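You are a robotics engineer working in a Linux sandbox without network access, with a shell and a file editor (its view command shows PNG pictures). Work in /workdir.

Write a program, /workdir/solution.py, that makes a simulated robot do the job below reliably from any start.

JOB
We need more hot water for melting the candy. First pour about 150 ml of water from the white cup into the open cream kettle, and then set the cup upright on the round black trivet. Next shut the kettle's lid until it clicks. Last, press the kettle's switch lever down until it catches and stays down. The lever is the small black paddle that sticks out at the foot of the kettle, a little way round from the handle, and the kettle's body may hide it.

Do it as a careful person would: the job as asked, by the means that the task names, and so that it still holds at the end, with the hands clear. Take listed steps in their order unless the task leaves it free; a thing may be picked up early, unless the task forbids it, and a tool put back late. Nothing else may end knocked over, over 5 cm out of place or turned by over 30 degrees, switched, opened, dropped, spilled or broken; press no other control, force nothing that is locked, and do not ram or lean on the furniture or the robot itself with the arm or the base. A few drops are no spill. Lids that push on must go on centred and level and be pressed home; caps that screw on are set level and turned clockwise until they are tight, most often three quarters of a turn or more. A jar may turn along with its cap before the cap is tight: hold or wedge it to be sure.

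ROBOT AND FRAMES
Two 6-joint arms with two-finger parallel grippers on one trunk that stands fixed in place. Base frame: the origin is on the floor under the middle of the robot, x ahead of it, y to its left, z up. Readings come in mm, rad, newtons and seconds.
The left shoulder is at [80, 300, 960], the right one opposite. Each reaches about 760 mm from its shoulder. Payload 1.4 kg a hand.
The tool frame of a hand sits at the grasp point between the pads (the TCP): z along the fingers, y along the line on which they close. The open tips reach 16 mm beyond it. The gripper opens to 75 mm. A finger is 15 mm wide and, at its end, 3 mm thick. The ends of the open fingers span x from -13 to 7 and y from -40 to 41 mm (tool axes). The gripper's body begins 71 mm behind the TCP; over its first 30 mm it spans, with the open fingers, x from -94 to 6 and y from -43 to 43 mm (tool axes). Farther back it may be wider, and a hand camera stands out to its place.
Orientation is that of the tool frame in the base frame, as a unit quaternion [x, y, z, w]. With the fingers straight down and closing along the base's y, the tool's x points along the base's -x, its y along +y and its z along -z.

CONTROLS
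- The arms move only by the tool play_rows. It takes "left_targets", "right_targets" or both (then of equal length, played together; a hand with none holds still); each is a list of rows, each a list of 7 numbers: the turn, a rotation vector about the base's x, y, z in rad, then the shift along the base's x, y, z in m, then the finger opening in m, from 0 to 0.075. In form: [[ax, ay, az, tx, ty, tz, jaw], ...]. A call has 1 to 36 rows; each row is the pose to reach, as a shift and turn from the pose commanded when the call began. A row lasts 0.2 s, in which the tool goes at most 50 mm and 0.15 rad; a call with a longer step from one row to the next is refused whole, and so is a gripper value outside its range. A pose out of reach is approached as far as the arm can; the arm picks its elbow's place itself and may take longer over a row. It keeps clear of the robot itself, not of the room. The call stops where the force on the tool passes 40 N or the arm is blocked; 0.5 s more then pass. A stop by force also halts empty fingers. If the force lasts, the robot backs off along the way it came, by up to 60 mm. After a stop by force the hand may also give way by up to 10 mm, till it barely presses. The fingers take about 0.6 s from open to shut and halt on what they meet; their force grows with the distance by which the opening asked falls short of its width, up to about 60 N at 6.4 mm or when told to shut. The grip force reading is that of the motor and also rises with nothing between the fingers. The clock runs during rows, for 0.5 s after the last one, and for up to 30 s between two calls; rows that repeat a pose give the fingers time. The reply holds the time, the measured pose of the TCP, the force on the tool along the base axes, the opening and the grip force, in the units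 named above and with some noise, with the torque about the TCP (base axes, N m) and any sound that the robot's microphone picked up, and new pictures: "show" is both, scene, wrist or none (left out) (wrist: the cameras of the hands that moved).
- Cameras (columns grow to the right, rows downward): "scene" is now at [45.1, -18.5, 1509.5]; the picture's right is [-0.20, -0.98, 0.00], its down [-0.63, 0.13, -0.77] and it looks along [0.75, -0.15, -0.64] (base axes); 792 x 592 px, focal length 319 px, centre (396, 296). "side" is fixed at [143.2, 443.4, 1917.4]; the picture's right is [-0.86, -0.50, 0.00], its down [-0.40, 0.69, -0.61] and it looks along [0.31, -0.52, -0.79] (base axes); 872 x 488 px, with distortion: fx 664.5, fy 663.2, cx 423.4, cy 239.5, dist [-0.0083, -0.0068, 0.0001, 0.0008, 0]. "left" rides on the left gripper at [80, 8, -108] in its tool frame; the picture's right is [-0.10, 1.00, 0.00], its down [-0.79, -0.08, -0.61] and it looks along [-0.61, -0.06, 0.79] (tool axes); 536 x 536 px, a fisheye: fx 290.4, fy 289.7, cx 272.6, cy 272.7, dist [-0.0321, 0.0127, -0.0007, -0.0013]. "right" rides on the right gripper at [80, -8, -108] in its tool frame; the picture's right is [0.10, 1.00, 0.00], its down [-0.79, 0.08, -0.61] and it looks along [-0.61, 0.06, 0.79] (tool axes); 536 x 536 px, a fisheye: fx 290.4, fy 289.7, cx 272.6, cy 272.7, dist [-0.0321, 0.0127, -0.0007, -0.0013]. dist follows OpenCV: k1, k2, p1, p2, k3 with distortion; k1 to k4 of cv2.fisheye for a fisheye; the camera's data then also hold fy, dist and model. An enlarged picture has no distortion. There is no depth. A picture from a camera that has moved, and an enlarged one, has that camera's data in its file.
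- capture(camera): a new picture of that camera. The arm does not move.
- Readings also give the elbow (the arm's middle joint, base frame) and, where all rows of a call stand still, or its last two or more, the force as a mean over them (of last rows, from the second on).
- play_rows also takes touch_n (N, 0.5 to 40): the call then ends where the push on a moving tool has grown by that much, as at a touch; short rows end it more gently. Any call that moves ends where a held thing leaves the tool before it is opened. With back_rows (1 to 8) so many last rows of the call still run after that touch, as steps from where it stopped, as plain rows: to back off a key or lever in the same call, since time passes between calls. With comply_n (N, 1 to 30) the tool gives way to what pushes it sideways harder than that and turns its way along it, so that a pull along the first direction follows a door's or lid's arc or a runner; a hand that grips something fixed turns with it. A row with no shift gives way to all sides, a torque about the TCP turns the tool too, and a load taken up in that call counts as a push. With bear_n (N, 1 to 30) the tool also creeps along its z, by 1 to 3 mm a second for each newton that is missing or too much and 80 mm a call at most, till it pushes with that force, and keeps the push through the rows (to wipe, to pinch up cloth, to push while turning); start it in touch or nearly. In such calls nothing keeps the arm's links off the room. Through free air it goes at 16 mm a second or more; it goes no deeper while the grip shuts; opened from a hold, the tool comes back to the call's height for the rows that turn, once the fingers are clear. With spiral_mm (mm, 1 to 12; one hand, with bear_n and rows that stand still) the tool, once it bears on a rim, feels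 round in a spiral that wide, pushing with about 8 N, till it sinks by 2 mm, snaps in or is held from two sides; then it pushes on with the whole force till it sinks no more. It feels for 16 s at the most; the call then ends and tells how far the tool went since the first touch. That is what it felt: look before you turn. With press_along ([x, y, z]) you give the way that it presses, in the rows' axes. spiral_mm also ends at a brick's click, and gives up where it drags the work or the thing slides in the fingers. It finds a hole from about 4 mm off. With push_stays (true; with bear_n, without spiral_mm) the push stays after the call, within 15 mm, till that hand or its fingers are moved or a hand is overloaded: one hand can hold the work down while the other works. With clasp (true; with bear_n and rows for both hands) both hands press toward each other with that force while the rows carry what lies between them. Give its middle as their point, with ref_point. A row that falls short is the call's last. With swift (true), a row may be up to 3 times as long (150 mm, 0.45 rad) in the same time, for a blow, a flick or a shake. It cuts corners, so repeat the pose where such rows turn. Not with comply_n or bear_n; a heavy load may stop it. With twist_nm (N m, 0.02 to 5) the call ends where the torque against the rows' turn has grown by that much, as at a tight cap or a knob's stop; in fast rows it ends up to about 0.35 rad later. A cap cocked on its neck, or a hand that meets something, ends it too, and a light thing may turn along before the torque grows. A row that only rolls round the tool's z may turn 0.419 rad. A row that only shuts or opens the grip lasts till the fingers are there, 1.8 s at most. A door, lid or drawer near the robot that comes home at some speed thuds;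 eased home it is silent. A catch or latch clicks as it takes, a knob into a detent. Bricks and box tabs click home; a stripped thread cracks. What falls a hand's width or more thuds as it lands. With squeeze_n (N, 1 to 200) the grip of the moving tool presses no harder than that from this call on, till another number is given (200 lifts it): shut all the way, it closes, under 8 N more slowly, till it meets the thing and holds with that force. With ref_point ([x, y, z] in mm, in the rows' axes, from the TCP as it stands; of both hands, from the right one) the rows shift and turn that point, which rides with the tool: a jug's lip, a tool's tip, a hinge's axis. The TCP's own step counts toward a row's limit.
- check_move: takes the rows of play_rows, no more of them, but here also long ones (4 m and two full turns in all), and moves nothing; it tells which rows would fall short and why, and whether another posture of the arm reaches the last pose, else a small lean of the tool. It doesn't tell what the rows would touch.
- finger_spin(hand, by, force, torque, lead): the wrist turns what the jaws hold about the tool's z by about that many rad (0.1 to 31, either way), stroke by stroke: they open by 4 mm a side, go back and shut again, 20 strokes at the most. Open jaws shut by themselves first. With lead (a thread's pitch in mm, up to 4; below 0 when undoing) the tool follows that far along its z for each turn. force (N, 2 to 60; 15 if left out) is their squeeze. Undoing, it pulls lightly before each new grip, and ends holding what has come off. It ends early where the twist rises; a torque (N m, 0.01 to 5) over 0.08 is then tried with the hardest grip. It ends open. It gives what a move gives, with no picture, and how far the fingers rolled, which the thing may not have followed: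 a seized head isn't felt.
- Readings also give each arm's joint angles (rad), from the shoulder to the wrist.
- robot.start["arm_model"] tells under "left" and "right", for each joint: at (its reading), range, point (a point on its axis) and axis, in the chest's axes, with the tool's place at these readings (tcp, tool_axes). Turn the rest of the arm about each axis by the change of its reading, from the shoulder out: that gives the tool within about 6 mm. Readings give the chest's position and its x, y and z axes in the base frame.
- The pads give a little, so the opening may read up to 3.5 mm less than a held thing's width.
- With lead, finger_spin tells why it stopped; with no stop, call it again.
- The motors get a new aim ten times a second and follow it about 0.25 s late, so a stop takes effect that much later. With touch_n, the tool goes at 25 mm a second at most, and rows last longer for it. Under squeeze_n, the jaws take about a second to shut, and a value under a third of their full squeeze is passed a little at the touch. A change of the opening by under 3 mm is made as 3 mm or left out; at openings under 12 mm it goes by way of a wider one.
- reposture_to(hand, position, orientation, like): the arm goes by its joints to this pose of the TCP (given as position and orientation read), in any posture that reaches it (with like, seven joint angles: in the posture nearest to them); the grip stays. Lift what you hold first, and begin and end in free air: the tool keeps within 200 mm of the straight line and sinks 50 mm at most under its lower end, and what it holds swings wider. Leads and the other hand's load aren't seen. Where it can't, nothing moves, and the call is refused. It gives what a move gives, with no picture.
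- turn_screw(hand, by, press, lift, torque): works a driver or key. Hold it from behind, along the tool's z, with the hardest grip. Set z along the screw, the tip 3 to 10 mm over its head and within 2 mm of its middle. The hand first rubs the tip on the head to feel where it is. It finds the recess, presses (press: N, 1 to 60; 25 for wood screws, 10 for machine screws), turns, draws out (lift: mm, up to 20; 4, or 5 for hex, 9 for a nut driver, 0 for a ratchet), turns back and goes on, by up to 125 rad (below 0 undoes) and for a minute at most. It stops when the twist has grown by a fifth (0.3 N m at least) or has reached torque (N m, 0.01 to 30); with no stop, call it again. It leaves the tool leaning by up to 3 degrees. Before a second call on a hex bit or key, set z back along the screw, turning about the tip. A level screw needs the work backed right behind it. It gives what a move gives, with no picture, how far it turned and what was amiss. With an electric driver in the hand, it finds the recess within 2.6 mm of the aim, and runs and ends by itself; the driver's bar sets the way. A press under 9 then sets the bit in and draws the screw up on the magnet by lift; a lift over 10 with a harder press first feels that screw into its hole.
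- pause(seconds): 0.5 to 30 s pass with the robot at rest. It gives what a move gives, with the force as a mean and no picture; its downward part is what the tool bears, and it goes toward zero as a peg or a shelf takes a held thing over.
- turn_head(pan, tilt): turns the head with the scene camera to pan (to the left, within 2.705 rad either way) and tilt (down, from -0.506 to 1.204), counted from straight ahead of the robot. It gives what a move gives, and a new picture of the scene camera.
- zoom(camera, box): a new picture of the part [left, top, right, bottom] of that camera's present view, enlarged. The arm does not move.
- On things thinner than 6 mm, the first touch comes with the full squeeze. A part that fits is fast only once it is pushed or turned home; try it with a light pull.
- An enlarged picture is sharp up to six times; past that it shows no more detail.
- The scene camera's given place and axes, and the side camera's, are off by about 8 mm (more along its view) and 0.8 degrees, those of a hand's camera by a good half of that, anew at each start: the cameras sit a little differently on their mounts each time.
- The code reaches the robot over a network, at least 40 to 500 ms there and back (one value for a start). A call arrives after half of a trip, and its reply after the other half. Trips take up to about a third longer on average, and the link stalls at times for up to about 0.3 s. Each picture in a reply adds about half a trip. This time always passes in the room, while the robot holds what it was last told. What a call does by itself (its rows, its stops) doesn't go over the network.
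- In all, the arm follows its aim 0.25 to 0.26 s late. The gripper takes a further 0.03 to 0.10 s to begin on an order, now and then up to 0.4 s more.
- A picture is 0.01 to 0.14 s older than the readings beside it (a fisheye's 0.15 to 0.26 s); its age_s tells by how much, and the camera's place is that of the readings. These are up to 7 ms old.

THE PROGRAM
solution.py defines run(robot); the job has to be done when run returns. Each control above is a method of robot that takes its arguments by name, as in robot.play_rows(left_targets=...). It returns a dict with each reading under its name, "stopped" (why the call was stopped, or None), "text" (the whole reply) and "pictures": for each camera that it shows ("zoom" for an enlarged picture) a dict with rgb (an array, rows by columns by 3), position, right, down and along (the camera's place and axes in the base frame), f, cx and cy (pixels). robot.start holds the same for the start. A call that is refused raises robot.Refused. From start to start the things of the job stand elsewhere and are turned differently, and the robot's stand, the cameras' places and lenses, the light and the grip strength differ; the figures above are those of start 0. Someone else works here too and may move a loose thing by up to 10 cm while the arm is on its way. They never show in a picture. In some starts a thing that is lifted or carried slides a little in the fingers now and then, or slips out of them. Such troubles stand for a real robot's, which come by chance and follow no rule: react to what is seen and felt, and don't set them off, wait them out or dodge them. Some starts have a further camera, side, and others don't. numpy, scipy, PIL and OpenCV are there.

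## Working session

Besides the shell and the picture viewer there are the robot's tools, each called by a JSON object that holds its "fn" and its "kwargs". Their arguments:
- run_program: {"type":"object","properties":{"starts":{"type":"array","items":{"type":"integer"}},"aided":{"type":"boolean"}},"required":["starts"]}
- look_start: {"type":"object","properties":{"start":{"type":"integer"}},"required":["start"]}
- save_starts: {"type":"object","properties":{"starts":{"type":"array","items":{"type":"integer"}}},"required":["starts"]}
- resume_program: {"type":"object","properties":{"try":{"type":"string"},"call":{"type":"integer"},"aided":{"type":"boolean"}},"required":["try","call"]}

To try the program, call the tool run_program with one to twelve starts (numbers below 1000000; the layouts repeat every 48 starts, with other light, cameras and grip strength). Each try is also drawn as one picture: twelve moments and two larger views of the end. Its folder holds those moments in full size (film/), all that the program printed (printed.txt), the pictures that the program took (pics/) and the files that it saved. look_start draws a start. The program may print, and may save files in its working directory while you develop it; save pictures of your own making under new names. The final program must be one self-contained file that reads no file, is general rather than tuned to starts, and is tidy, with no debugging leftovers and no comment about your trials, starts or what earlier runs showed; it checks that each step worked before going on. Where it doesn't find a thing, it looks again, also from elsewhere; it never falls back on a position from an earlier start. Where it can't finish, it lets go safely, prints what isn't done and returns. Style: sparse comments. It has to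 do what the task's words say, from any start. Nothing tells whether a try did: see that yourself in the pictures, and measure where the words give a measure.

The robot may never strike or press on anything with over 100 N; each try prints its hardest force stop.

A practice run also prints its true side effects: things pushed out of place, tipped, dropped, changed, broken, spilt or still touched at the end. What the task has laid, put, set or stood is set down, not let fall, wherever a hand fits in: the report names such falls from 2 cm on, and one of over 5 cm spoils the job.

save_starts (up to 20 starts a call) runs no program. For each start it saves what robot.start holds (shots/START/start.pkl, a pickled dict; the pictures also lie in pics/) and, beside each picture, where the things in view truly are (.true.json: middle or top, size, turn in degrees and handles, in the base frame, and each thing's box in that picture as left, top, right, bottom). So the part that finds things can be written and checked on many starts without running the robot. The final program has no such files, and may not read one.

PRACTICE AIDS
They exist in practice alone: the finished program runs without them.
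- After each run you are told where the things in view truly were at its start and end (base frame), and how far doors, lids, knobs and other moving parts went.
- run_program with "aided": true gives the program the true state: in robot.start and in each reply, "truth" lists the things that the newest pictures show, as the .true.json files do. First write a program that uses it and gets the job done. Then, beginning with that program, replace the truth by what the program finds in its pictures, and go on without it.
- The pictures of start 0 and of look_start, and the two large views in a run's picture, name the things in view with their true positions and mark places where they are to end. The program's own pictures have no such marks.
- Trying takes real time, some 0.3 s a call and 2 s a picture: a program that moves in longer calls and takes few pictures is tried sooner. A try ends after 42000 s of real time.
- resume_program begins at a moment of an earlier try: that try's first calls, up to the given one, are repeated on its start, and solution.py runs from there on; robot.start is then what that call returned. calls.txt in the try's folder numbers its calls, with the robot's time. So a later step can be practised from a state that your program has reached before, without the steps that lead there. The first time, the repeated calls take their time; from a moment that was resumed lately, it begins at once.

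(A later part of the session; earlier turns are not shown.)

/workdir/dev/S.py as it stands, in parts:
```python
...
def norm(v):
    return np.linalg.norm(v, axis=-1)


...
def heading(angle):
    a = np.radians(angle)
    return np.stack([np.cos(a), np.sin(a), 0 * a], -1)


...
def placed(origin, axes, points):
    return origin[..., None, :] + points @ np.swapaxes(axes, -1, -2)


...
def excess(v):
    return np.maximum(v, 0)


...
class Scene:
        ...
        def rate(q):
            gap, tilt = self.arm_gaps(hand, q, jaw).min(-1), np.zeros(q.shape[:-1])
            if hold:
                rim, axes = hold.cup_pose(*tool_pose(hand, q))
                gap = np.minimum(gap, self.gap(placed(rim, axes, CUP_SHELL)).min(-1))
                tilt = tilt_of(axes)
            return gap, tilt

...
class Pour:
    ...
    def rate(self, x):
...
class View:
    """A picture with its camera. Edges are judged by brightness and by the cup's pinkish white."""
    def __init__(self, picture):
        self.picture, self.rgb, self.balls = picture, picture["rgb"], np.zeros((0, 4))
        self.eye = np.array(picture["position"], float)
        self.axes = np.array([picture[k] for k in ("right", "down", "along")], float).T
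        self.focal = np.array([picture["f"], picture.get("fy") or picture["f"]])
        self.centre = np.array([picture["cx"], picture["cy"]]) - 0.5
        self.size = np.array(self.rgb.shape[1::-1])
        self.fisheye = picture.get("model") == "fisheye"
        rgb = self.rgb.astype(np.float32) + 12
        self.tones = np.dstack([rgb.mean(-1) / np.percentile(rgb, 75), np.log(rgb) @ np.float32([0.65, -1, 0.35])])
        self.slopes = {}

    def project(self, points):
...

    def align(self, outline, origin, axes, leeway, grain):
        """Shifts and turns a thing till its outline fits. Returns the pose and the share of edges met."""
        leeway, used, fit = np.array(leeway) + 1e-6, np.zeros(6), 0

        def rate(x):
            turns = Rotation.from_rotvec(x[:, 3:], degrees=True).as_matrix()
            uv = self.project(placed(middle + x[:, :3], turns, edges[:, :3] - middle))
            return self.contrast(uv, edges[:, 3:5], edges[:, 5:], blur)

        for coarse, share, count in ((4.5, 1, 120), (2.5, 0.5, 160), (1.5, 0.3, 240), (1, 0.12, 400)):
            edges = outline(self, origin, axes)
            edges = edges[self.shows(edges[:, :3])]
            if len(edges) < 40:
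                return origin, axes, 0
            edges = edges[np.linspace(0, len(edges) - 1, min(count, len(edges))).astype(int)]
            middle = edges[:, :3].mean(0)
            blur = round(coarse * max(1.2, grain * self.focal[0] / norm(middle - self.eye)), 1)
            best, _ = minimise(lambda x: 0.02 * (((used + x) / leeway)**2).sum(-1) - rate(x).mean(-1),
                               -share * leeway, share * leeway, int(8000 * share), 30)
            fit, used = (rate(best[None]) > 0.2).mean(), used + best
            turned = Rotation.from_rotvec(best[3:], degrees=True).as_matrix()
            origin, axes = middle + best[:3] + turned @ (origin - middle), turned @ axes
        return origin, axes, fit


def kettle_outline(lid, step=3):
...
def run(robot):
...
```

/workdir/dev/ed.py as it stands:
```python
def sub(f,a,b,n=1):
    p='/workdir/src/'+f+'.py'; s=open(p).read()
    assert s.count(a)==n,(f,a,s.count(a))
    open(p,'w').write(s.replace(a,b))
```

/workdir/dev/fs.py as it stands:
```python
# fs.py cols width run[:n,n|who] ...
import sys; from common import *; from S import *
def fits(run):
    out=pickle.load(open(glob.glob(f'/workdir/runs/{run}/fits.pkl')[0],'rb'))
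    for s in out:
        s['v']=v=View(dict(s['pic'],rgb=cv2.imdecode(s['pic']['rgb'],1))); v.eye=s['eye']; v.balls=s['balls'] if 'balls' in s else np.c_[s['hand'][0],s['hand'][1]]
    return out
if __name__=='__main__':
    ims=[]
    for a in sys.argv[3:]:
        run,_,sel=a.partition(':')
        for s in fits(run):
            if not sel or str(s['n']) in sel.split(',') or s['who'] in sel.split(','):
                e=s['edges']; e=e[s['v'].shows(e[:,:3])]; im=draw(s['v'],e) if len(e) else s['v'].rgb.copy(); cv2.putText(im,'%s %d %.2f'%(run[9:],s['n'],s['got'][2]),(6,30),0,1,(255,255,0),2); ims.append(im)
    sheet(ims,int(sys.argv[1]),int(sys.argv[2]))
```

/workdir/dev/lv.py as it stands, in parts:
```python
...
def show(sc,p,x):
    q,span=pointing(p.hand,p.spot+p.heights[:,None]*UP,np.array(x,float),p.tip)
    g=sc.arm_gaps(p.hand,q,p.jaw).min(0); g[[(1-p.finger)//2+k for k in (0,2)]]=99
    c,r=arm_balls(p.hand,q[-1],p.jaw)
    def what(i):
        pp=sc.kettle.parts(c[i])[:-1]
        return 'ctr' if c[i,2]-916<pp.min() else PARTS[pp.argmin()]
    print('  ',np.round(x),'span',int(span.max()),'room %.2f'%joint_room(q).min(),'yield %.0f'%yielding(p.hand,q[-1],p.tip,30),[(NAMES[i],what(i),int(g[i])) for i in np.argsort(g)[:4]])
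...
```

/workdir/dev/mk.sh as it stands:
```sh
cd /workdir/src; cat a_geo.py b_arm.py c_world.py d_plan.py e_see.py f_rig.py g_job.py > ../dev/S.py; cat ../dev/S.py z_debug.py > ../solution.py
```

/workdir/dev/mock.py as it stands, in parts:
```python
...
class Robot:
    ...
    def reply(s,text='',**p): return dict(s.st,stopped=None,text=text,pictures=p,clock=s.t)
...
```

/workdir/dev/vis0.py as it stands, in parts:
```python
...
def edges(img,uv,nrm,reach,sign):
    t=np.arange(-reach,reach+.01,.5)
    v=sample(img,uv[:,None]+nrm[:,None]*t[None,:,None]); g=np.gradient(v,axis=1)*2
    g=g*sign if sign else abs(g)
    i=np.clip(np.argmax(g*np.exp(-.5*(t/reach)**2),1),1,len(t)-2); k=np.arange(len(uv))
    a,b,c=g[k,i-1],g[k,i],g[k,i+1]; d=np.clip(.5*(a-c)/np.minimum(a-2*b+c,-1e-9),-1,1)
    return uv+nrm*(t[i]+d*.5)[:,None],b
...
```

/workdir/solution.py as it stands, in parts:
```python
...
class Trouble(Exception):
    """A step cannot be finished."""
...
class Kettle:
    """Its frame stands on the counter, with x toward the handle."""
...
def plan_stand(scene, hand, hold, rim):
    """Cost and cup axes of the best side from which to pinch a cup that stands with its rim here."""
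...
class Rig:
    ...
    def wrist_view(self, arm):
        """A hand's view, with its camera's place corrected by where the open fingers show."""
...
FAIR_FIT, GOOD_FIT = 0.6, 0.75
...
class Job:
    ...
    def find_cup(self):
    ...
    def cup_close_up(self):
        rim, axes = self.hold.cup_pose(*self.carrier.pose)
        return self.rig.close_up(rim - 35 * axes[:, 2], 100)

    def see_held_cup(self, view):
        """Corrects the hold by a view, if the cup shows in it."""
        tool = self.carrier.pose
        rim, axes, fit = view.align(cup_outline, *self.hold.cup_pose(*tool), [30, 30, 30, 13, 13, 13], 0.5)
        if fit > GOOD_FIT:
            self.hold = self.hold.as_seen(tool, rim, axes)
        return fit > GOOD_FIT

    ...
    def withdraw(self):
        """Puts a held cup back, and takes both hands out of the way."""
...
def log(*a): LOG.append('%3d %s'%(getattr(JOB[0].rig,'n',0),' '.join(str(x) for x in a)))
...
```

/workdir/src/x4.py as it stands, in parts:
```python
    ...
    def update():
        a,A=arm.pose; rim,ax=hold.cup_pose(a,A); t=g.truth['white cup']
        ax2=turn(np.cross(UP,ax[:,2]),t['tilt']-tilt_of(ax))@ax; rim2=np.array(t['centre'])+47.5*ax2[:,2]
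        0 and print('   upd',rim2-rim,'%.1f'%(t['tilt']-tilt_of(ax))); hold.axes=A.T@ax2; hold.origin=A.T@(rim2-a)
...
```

View /workdir/v/a.png

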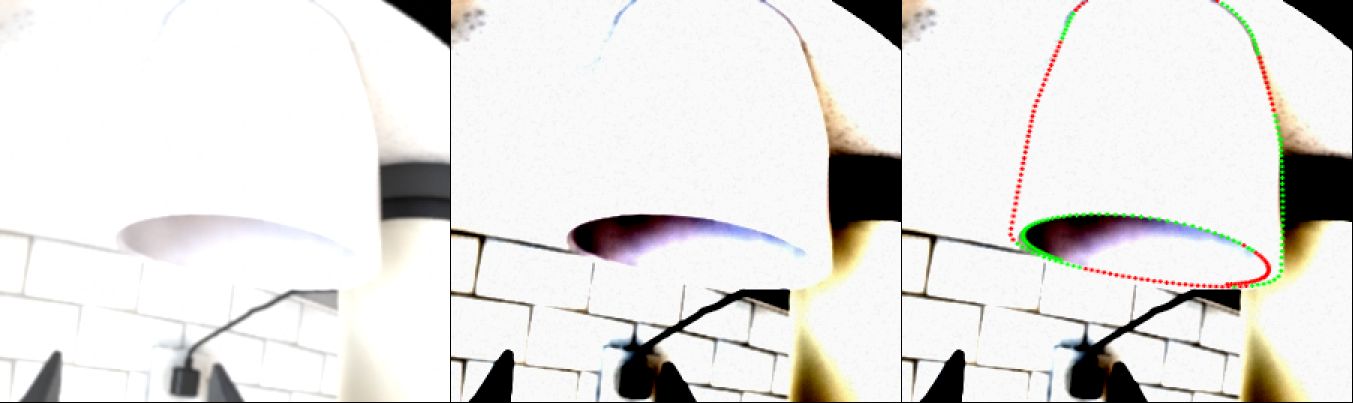

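```bash
cd /workdir/dev; grep -h -o "out of reach.*" ../runs/*/log.txt ../runs/*/printed.txt | cut -c50-230 | sort | uniq -c | sort -rn | head -8
python3 - <<'E'
from ed import sub
sub('e_see','''        self.slopes = {}
''','''        self.washed_out = cv2.erode(cv2.blur(self.rgb, (3, 3)).min(-1), np.ones((7, 7))) > 245
        self.slopes = {}
''')
sub('e_see','''    def align(self, outline, origin, axes, leeway, grain):
        """Shifts and turns a thing till its outline fits. Returns the pose and the share of edges met."""
        leeway, used, fit = np.array(leeway) + 1e-6, np.zeros(6), 0
''','''    def share_met(self, edges, blur):
        """The share of edges that show, leaving out some that a washed-out picture cannot show."""
        met = self.fit(edges, blur) > 0.2
        washed_out = ndimage.map_coordinates(self.washed_out, self.project(edges[:, :3]).T[::-1], order=0)
        return met.mean() / max((met | ~washed_out).mean(), 0.5)

    def align(self, outline, origin, axes, leeway, grain):
        """Shifts and turns a thing till its outline fits. Returns the pose and the share of edges met."""
        leeway, used = np.array(leeway) + 1e-6, np.zeros(6)
''')
sub('e_see','''            fit, used = (rate(best[None]) > 0.2).mean(), used + best
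            turned = Rotation.from_rotvec(best[3:], degrees=True).as_matrix()
            origin, axes = middle + best[:3] + turned @ (origin - middle), turned @ axes
        return origin, axes, fit
''','''            turned = Rotation.from_rotvec(best[3:], degrees=True).as_matrix()
            edges[:, :3] = placed(middle + best[:3], turned, edges[:, :3] - middle)
            origin, axes, used = middle + best[:3] + turned @ (origin - middle), turned @ axes, used + best
        return origin, axes, self.share_met(edges, blur)
''')
E
cd ..; sh dev/mk.sh; cd dev; cat > t7.py <<'E'
from fs import *
from multiprocessing import Pool
def brighter(v,g):
    w=View(dict(v.picture,rgb=np.uint8(np.clip(v.rgb*g,0,255)))); w.eye=v.eye; w.balls=v.balls; return w
def job(run):
    rng=np.random.default_rng(1); out=[]; cnt={}
    for s in fits(run):
        who=s['who']+('W' if s['v'].fisheye else '')
        if 'cup' not in who: continue
        cnt[who]=cnt.get(who,0)+1
        if cnt[who]>1: continue
        line='%s %-13s'%(run[9:],who); ref=np.percentile(s['v'].rgb,75)
        for g in ((1,1.04,1.08) if ref>250 else (1,255/ref,280/ref,300/ref)):
            v=brighter(s['v'],g); r1=v.align(cup_outline,*s['guess'],*s['args'])
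            d=heading(rng.uniform(0,360))*rng.uniform(50,100); r=v.align(cup_outline,s['got'][0]+d,s['guess'][1],*s['args'])
            line+=' | %.2f %2.0fmm %2.0fd f%.2f'%(r1[2],norm(r1[0]-s['got'][0]),57.3*norm(r1[1][:,2]-s['got'][1][:,2]),r[2]*(norm(r[0]-s['got'][0])>12))
        out.append(line)
    return out
if __name__=='__main__':
    with Pool(2) as p: print('\n'.join(sorted(sum(p.map(job,['035_start%d'%n for n in (32,10,21,23,26,31)]),[]),key=lambda l:l.split()[1])))
E
time OMP_NUM_THREADS=1 python3 t7.py
```

```text
      1 ow 1 (row 1: the arm can't take that pose from this posture; short by 0.0 mm and 0.087 rad)
      1 ow 1 (row 1: the arm can't take that pose from this posture; short by 0.0 mm and 0.052 rad)
32 find_cup      | 0.98  0mm  0d f0.29 | 0.85  1mm  0d f0.24 | 0.87  1mm  0d f0.27 | 0.88  1mm  0d f0.21
10 find_cup      | 0.98  0mm  0d f0.27 | 0.98  1mm  0d f0.35 | 0.90  1mm  0d f0.27 | 0.88  0mm  0d f0.07
21 find_cup      | 1.00  0mm  0d f0.30 | 0.96  0mm  0d f0.22 | 0.94  1mm  0d f0.22 | 0.87  0mm  0d f0.28
23 find_cup      | 0.92  0mm  0d f0.21 | 0.88  1mm  0d f0.27 | 0.79  0mm  0d f0.33 | 0.87  0mm  0d f0.30
26 find_cup      | 0.91  0mm  0d f0.39 | 0.75  2mm  0d f0.27 | 0.67  3mm  0d f0.34 | 0.70  4mm  0d f0.15
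31 find_cup      | 0.97  0mm  0d f0.21 | 0.92  3mm  0d f0.19 | 0.85  0mm  0d f0.31 | 0.83  1mm  0d f0.13
32 pick_cupW     | 0.79  0mm  0d f0.00 | 0.84  1mm  0d f0.53 | 0.69  1mm  2d f0.73
10 pick_cupW     | 0.99  0mm  0d f0.58 | 0.66 23mm  2d f0.63 | 0.64 38mm  4d f0.72 | 0.53 50mm  5d f0.69
21 pick_cupW     | 0.96  0mm  0d f0.63 | 0.79  1mm  2d f0.39 | 0.88  1mm  2d f0.55 | 0.85  1mm  0d f0.56
23 pick_cupW     | 0.97  0mm  0d f0.59 | 0.95  1mm  0d f0.62 | 0.72 25mm  3d f0.61 | 0.71 36mm  7d f0.59
26 pick_cupW     | 0.96  0mm  0d f0.00 | 0.93  0mm  1d f0.53 | 0.97  1mm  1d f0.65 | 0.94  2mm  1d f0.63
31 pick_cupW     | 0.95  0mm  0d f0.64 | 0.94  0mm  0d f0.55 | 0.79  1mm  2d f0.58 | 0.63 37mm  6d f0.62
10 see_held_cup  | 1.00  0mm  0d f0.95 | 1.00  1mm  0d f0.82 | 0.99  1mm  0d f0.46 | 0.84  7mm  5d f0.73
21 see_held_cup  | 1.00  0mm  0d f0.71 | 0.93  0mm  0d f0.00 | 0.96  0mm  0d f0.50 | 0.94  0mm  0d f0.00
23 see_held_cup  | 0.98  0mm  0d f0.66 | 0.94  0mm  0d f0.72 | 0.93  0mm  0d f0.47 | 0.91  0mm  0d f0.00
26 see_held_cup  | 0.98  0mm  0d f0.80 | 0.89  0mm  0d f0.00 | 0.90  0mm  0d f0.46 | 0.92  1mm  0d f0.00
31 see_held_cup  | 0.97  0mm  0d f0.71 | 0.91  1mm  0d f0.00 | 0.88  1mm  0d f0.39 | 0.91  0mm  0d f0.00
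10 see_held_cupW | 1.00  0mm  0d f0.48 | 0.94  3mm  1d f0.56 | 0.77  4mm  2d f0.55 | 0.63 24mm  7d f0.00
21 see_held_cupW | 1.00  0mm  0d f0.63 | 0.94  0mm  0d f0.67 | 0.96  0mm  0d f0.43 | 0.95  1mm  0d f0.64
23 see_held_cupW | 0.93  0mm  0d f0.65 | 0.88  1mm  0d f0.79 | 0.88  1mm  1d f0.62 | 0.81  1mm  1d f0.71
26 see_held_cupW | 0.99  0mm  0d f0.57 | 0.93  2mm  1d f0.54 | 0.94  1mm  0d f0.62 | 0.90  6mm  4d f0.77
31 see_held_cupW | 1.00  0mm  0d f0.54 | 1.00  0mm  0d f0.78 | 0.93  1mm  1d f0.63 | 0.93  1mm  1d f0.76
real	1m50.498s
user	3m11.801s
sys	0m8.416s
```

```bash
cd /workdir/dev; cat > t7.py <<'E'
from fs import *
from multiprocessing import Pool
class V(View):
    neutral=0
    def contrast(s,uv,n,k,b):
        c=View.contrast(s,uv,n,k,b)
        if not s.neutral: return c
        if ('w',b) not in s.slopes: s.slopes['w',b]=cv2.GaussianBlur(np.float32(s.washed_out),(0,0),b/2)
        return c+s.neutral*cv2.remap(s.slopes['w',b],uv.reshape(-1,uv.shape[-2],2).astype(np.float32),None,cv2.INTER_LINEAR).reshape(c.shape)
def brighter(v,g,k,neutral):
    w=V(dict(v.picture,rgb=np.uint8(np.clip(v.rgb*g,0,255)))); w.eye=v.eye; w.balls=v.balls; w.neutral=neutral
    w.tones[...,0]+=k*excess(w.rgb-235.).mean(-1)/np.percentile(w.rgb+12.,75); return w
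VAR=[(0,0),(2,0),(0,.12),(2,.12),(4,.12)]
def job(run):
    out=[]
    for s in [s for s in fits(run) if s['who']=='pick_cup'][:5 if '32' in run else 2]:
        ref=np.percentile(s['v'].rgb,75)
        for g in ((1,) if ref>250 else (225/ref,260/ref,290/ref)):
            row=[]
            for var in VAR:
                r=brighter(s['v'],g,*var).align(cup_outline,*s['guess'],*s['args']); row.append((r[2],norm(r[0]-s['got'][0])))
            out.append((0 if g==1 else round(g*ref),row))
    return out
if __name__=='__main__':
    with Pool(2) as p: R=sum(p.map(job,['035_start%d'%n for n in (32,10,21,23,26,31,28,33,34,35)]),[])
    for lv in (0,225,260,290):
        X=np.array([r for l,r in R if l==lv]); print(lv,len(X))
        for i,var in enumerate(VAR):
            f,e=X[:,i].T; ok=e<6; print('  ',var,'right',ok.sum(),'passed',(ok&(f>.75)).sum(),'min %.2f'%f[ok].min(),'wrong passed',(~ok&(f>.75)).sum())
E
time OMP_NUM_THREADS=1 python3 t7.py
```

```text
0 6
   (0, 0) right 6 passed 6 min 0.78 wrong passed 0
   (2, 0) right 6 passed 6 min 0.87 wrong passed 0
   (0, 0.12) right 6 passed 6 min 0.81 wrong passed 0
   (2, 0.12) right 6 passed 6 min 0.90 wrong passed 0
   (4, 0.12) right 6 passed 6 min 0.93 wrong passed 0
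225 17
   (0, 0) right 17 passed 16 min 0.75 wrong passed 0
   (2, 0) right 17 passed 17 min 0.80 wrong passed 0
   (0, 0.12) right 17 passed 17 min 0.75 wrong passed 0
   (2, 0.12) right 17 passed 17 min 0.80 wrong passed 0
   (4, 0.12) right 17 passed 17 min 0.80 wrong passed 0
260 18
   (0, 0) right 16 passed 14 min 0.63 wrong passed 0
   (2, 0) right 16 passed 16 min 0.79 wrong passed 1
   (0, 0.12) right 14 passed 13 min 0.68 wrong passed 2
   (2, 0.12) right 15 passed 15 min 0.82 wrong passed 2
   (4, 0.12) right 15 passed 15 min 0.83 wrong passed 2
290 18
   (0, 0) right 9 passed 8 min 0.55 wrong passed 0
   (2, 0) right 10 passed 9 min 0.64 wrong passed 2
   (0, 0.12) right 11 passed 9 min 0.58 wrong passed 2
   (2, 0.12) right 13 passed 11 min 0.70 wrong passed 2
   (4, 0.12) right 12 passed 11 min 0.72 wrong passed 6
real	3m48.647s
user	6m9.515s
sys	0m13.718s
```

```bash
cd /workdir/dev; python3 - <<'E'
from ed import sub
sub('e_see','''        self.tones = np.dstack([rgb.mean(-1) / np.percentile(rgb, 75), np.log(rgb) @ np.float32([0.65, -1, 0.35])])
''','''        light = (rgb + 2 * excess(rgb - 247)).mean(-1)  # edges next to pure white are faint
        self.tones = np.dstack([light / np.percentile(rgb, 75), np.log(rgb) @ np.float32([0.65, -1, 0.35])])
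''')
sub('a_geo','import copy\n','import copy\nimport re\n')
sub('b_arm','''            if reply["stopped"] or "out of reach" in reply["text"]:
                self.aim, self.adrift = self.q, True
                return False
            self.aim = part[-1]
''','''            short = np.array(re.findall(r"short by ([\\d.]+) mm and ([\\d.]+) rad", reply["text"]), float).reshape(-1, 2)
            if reply["stopped"] or (short > [3, 0.1]).any():
                self.aim, self.adrift = self.q, True
                return False
            self.aim, self.adrift = part[-1], self.adrift or len(short) > 0
''')
sub('g_job','''            if fit < GOOD_FIT or norm(seen - rim) > doubt:
                raise Trouble("the cup is not where it was seen")
''','''            if fit < GOOD_FIT or norm(seen - rim) > doubt:
                self.withdraw()
                if norm(self.find_cup() - self.cup_home) < 15:
                    self.tried.append((arm.hand, hold.slant))
                    raise Trouble("the hand's camera cannot make out the cup")
                raise Trouble("the cup is not where it was seen")
''')
sub('g_job','''        rim = self.scene.cup
        axes = plan_stand(''','''        rim = self.cup_home = self.scene.cup
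        axes = plan_stand(''')
sub('g_job','''        self.carrier, self.hold, self.cup_home, self.scene.cup = arm, hold, self.scene.cup, None
''','''        self.carrier, self.hold, self.scene.cup = arm, hold, None
''')
sub('g_job','''        if not self.see_held_cup(self.rig.wrist_view(arm)):
''','''        if not (self.see_held_cup(self.rig.wrist_view(arm)) or self.see_held_cup(self.cup_close_up())):
''')
sub('g_job','lag = 1.0  #','lag = 1.5  #')
E
cd ..; sh dev/mk.sh; cd dev; OMP_NUM_THREADS=1 python3 mock.py 32 2>&1 | tail -5; cd ..
cat > src/x9.py <<'E'

# Pretends that things were moved after they were first seen.
_fake={}
_fc,_ft,_fk=Job.find_cup,Job.find_trivet,Job.find_kettle
def fc(s):
    r=_fc(s)
    if _fake['cup']: s.scene.cup=r=r+_fake['cup'].pop()
    return r
def ft(s):
    r=_ft(s)
    if _fake['trivet'] and not s.carrier: s.scene.trivet=r=r+_fake['trivet'][0]
    if s.carrier: _fake['trivet']=[]
    return r
def fk(s):
    k=_fk(s); who=sys._getframe(1).f_code.co_name
    if who in _fake['kettle']: s.scene.kettle=k=Kettle(k.foot+_fake['kettle'].pop(who),k.axes,k.lid)
    return k
Job.find_cup,Job.find_trivet,Job.find_kettle=fc,ft,fk
_truth=lambda *a:0
_r2=_run
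def _run(robot):
    y=[t for t in robot.start['truth'] if t['name']=='kettle'][0]['centre'][1]
    if y<100: _fake.update(cup=[[-20,25,0],[70,60,0]],trivet=[[-60,70,0]],kettle={'switch_on':[20,60,0]})
    else: _fake.update(cup=[[30,-45,0]],trivet=[[20,-95,0]],kettle={'shut_lid':[-50,60,0]})
    _r2(robot)
E
cat src/x9.py >> solution.py
```

```text
32 [611 100] Done. r30 l l gap55 cup15 off21 left42 t115
```

{"fn": "run_program", "kwargs": {"starts": [57,73], "aided": true}}

```text
start 57: the program ran to its end; ended at 284 s after 106 calls; force stops 0; side effects: none; picture: runs/036_start57/film.png
truly, at the start (base frame, mm): white cup middle [379.0, -131.0, 958.0], turned -79.0 degrees; kettle middle [550.0, 80.0, 1024.0], turned 110.0 degrees; trivet middle [550.0, -307.0, 919.0], turned 80.0 degrees; kettle lid middle [542.0, 100.0, 1182.0], turned to 82.0 degrees (shut 0.0, open 82.0); kettle switch middle [633.0, 135.0, 948.0], turned to 0.0 degrees (shut 0.0, open 14.0); hob four zone key middle [422.0, 393.0, 916.0], slid to -0.0 (shut 0.0, open 2.0); hob three zone key middle [422.0, 433.0, 916.0], slid to -0.0 (shut 0.0, open 2.0); oven temperature dial middle [315.0, 353.0, 816.0], turned to -0.0 degrees (shut 0.0, open 260.0); hob two zone key middle [422.0, 473.0, 916.0], slid to -0.0 (shut 0.0, open 2.0); hob one zone key middle [422.0, 513.0, 916.0], slid to -0.0 (shut 0.0, open 2.0); hob plus key middle [422.0, 573.0, 916.0], slid to -0.0 (shut 0.0, open 2.0); hob minus key middle [422.0, 613.0, 916.0], slid to -0.0 (shut 0.0, open 2.0); kettle base middle [561.0, 50.0, 921.0], turned -71.0 degrees; hob power key middle [422.0, 653.0, 916.0], slid to -0.0 (shut 0.0, open 2.0); oven mode dial middle [315.0, 693.0, 816.0],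 turned to -0.0 degrees (shut 0.0, open 270.0)
truly, at the end (base frame, mm): white cup middle [559.0, -310.0, 976.0], turned -116.0 degrees; kettle middle [550.0, 80.0, 1024.0], turned 109.0 degrees; trivet middle [550.0, -307.0, 919.0], turned 80.0 degrees; kettle lid middle [559.0, 53.0, 1125.0], turned to -0.0 degrees (shut 0.0, open 82.0); kettle switch middle [632.0, 134.0, 939.0], turned to 14.0 degrees (shut 0.0, open 14.0); hob two zone key middle [422.0, 473.0, 916.0], slid to -0.0 (shut 0.0, open 2.0); hob one zone key middle [422.0, 513.0, 916.0], slid to -0.0 (shut 0.0, open 2.0); hob three zone key middle [422.0, 433.0, 916.0], slid to -0.0 (shut 0.0, open 2.0); hob four zone key middle [422.0, 393.0, 916.0], slid to -0.0 (shut 0.0, open 2.0); hob plus key middle [422.0, 573.0, 916.0], slid to -0.0 (shut 0.0, open 2.0); hob minus key middle [422.0, 613.0, 916.0], slid to -0.0 (shut 0.0, open 2.0); oven temperature dial middle [315.0, 353.0, 816.0], turned to -0.0 degrees (shut 0.0, open 260.0); hob power key middle [422.0, 653.0, 916.0], slid to -0.0 (shut 0.0, open 2.0); oven mode dial middle [315.0, 693.0, 816.0], turned to -0.0 degrees (shut 0.0, open 270.0)
truly, parts that move: kettle lid turns from 0 (shut) to 82 (open) degrees: 82 at the start, -0 to 82 on the way, -0 at the end; kettle switch turns from 0 (shut) to 14 (open) degrees: 0 at the start, 0 to 14 on the way, 14 at the end; hob four zone key slides from 0 (shut) to 2 (open) mm: -0 at the start, -0 to -0 on the way, -0 at the end; hob three zone key slides from 0 (shut) to 2 (open) mm: -0 at the start, -0 to -0 on the way, -0 at the end; oven temperature dial turns from 0 (shut) to 260 (open) degrees: -0 at the start, -0 to -0 on the way, -0 at the end; hob two zone key slides from 0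 (shut) to 2 (open) mm: -0 at the start, -0 to -0 on the way, -0 at the end; hob one zone key slides from 0 (shut) to 2 (open) mm: -0 at the start, -0 to -0 on the way, -0 at the end; hob plus key slides from 0 (shut) to 2 (open) mm: -0 at the start, -0 to -0 on the way, -0 at the end
Setback: the cup is not where it was seen
Poured about 150 ml.
Done.
r35 192ml low:pick_cup=0.30 low:find_cup=0.21 low:find_trivet=0.29 r35 192ml o8.6 o8.6/201ml o8.5/51ml low:find_trivet=0.22 l:click15N l:click10N lit t284

start 73: the program ran to its end; ended at 347 s after 107 calls; force stops 0; side effects: none; picture: runs/036_start73/film.png
truly, at the start (base frame, mm): white cup middle [425.0, -108.0, 958.0], turned 9.0 degrees; kettle middle [550.0, 130.0, 1024.0], turned 110.0 degrees; trivet middle [528.0, -312.0, 919.0], turned -116.0 degrees; kettle lid middle [542.0, 150.0, 1182.0], turned to 82.0 degrees (shut 0.0, open 82.0); kettle switch middle [633.0, 185.0, 948.0], turned to 0.0 degrees (shut 0.0, open 14.0); hob four zone key middle [422.0, 443.0, 916.0], slid to -0.0 (shut 0.0, open 2.0); oven temperature dial middle [315.0, 403.0, 816.0], turned to -0.0 degrees (shut 0.0, open 260.0); hob three zone key middle [422.0, 483.0, 916.0], slid to -0.0 (shut 0.0, open 2.0); hob two zone key middle [422.0, 523.0, 916.0], slid to -0.0 (shut 0.0, open 2.0); hob one zone key middle [422.0, 563.0, 916.0], slid to -0.0 (shut 0.0, open 2.0); kettle base middle [561.0, 100.0, 921.0], turned -71.0 degrees; hob plus key middle [422.0, 623.0, 916.0], slid to -0.0 (shut 0.0, open 2.0); hob minus key middle [422.0, 663.0, 916.0], slid to -0.0 (shut 0.0, open 2.0); hob power key middle [422.0, 703.0, 916.0], slid to -0.0 (shut 0.0, open 2.0)
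truly, at the end (base frame, mm): white cup middle [530.0, -315.0, 976.0], turned -34.0 degrees; kettle middle [550.0, 130.0, 1024.0], turned 110.0 degrees; trivet middle [528.0, -312.0, 919.0], turned -116.0 degrees; kettle lid middle [559.0, 103.0, 1125.0], turned to -0.0 degrees (shut 0.0, open 82.0); kettle switch middle [632.0, 184.0, 939.0], turned to 14.0 degrees (shut 0.0, open 14.0); hob three zone key middle [422.0, 483.0, 916.0], slid to -0.0 (shut 0.0, open 2.0); hob four zone key middle [422.0, 443.0, 916.0], slid to -0.0 (shut 0.0, open 2.0); hob two zone key middle [422.0, 523.0, 916.0], slid to -0.0 (shut 0.0, open 2.0); hob one zone key middle [422.0, 563.0, 916.0], slid to -0.0 (shut 0.0, open 2.0); oven temperature dial middle [315.0, 403.0, 816.0], turned to -0.0 degrees (shut 0.0, open 260.0); hob plus key middle [422.0, 623.0, 916.0], slid to -0.0 (shut 0.0, open 2.0)
truly, parts that move: kettle lid turns from 0 (shut) to 82 (open) degrees: 82 at the start, -0 to 82 on the way, -0 at the end; kettle switch turns from 0 (shut) to 14 (open) degrees: 0 at the start, 0 to 14 on the way, 14 at the end; hob four zone key slides from 0 (shut) to 2 (open) mm: -0 at the start, -0 to -0 on the way, -0 at the end; oven temperature dial turns from 0 (shut) to 260 (open) degrees: -0 at the start, -0 to -0 on the way, -0 at the end; hob three zone key slides from 0 (shut) to 2 (open) mm: -0 at the start, -0 to -0 on the way, -0 at the end; hob two zone key slides from 0 (shut) to 2 (open) mm: -0 at the start, -0 to -0 on the way, -0 at the end; hob one zone key slides from 0 (shut) to 2 (open) mm: -0 at the start, -0 to -0 on the way, -0 at the end; hob plus key slides from 0 (shut) to 2 (open) mm: -0 at the start, -0 to -0 on the way, -0 at the end
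Setback: the cup is not where it was seen
Poured about 156 ml.
Setback: the lid did not come down
Done.
r35 189ml low:find_cup=0.74 low:find_trivet=0.24 r35 189ml o7.4 o6.8/198ml o6.2/42ml low:find_trivet=0.22 low:find_kettle=0.26 l:click12N l:click10N lit t346
```

```bash
cd /workdir && sh dev/mk.sh && wc -l solution.py dev/S.py && tail -30 solution.py
```

```text
  1340 solution.py
  1282 dev/S.py
  2622 total
_wrap(Press,'aim_at',lambda s,r,*a,**k:log('press plan',s.hand,'%.0f'%s.cost,s.angles))
_wrap(Job,'choose_hold',lambda s,r,*a,**k:BRIEF.append('%s%d %dml'%(r[0].hand[0],r[1].slant,s.water)))
_wrap(Job,'plan_pour',lambda s,r,*a,**k:log('pour plan',a[0],a[1].slant,'%.0f'%r.cost,r.shape))
def _follow(s,r,path,**k):
    who=sys._getframe(2).f_code.co_name
    if who=='move': who=sys._getframe(3).f_code.co_name
    log('  follow',s.hand,who,s.pose[0],'err',s.pose[0]-tool_pose(s.hand,np.array(path[-1]))[0],'F',s.force,np.array(s.rig.state[s.hand+'_ft_force']),'o',s.opening)
    MOVES.append((s.hand,who,s.aim,s.q,s.drag,s.give(s.q,s.force),r))
    e=norm(s.pose[0]-tool_pose(s.hand,np.array(path[-1]))[0])
    if e>13 and who!='press': BRIEF.append('err%d@%d'%(e,s.rig.n))
    if who=='press' and 'click' in s.rig.state['text']: BRIEF.append('%s:click%dN'%(s.hand[0],s.force[2]))
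    if 'truth' in s.rig.robot.start and (who=='pour' or (who=='travel' and sys._getframe(4).f_code.co_name=='pour')): _truth(who)
def _truth(who):
    j=JOB[0]; a=j.carrier; T={t['name']:t for t in j.rig.robot.capture(camera='scene')['truth']}; w=j.rig.robot.capture(camera=a.hand); j.rig.n+=2
    T.update({t['name']:t for t in w['truth']}); rim,A=j.hold.cup_pose(*a.pose); k=j.scene.kettle; p=w['pictures'][a.hand]
    e=(np.array(T['white cup']['centre'])-T['kettle']['centre']-[11,-30,-114])-(rim-47.5*A[:,2]-k.foot)
    log('TRUTH',who,e,'tilt %.1f true'%tilt_of(A),T['white cup'].get('tilt'),'gap %d'%k.gap(placed(rim,A,CUP_SHELL)).min())
    TRUTHS.append(dict(who=who,T=T,pic=dict(p,rgb=cv2.imencode('.png',p['rgb'])[1]),cup=(rim,A),kettle=(k.foot,k.axes),pose=a.pose,hand=a.hand,shift=j.rig.shifts[a.hand],opening=a.opening))
    pickle.dump(TRUTHS,open('truths.pkl','wb'))
TRUTHS=[]
_wrap(Job,'measure_water',lambda s,r,*a,**k:'truth' in s.rig.robot.start and _truth('show'))
_wrap(Arm,'follow',_follow)
_glows=glows
def glows(*a):
    r=_glows(*a); BRIEF.append('lit' if r else 'UNLIT'); return r
_run=run
def run(robot):
    try: _run(robot)
    finally:
        print(*BRIEF,'t%d'%JOB[0].rig.state['clock']); open('log.txt','w').write('\n'.join(LOG)+'\n'); pickle.dump(MOVES,open('moves.pkl','wb')); pickle.dump(SHOTS,open('fits.pkl','wb'))
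```

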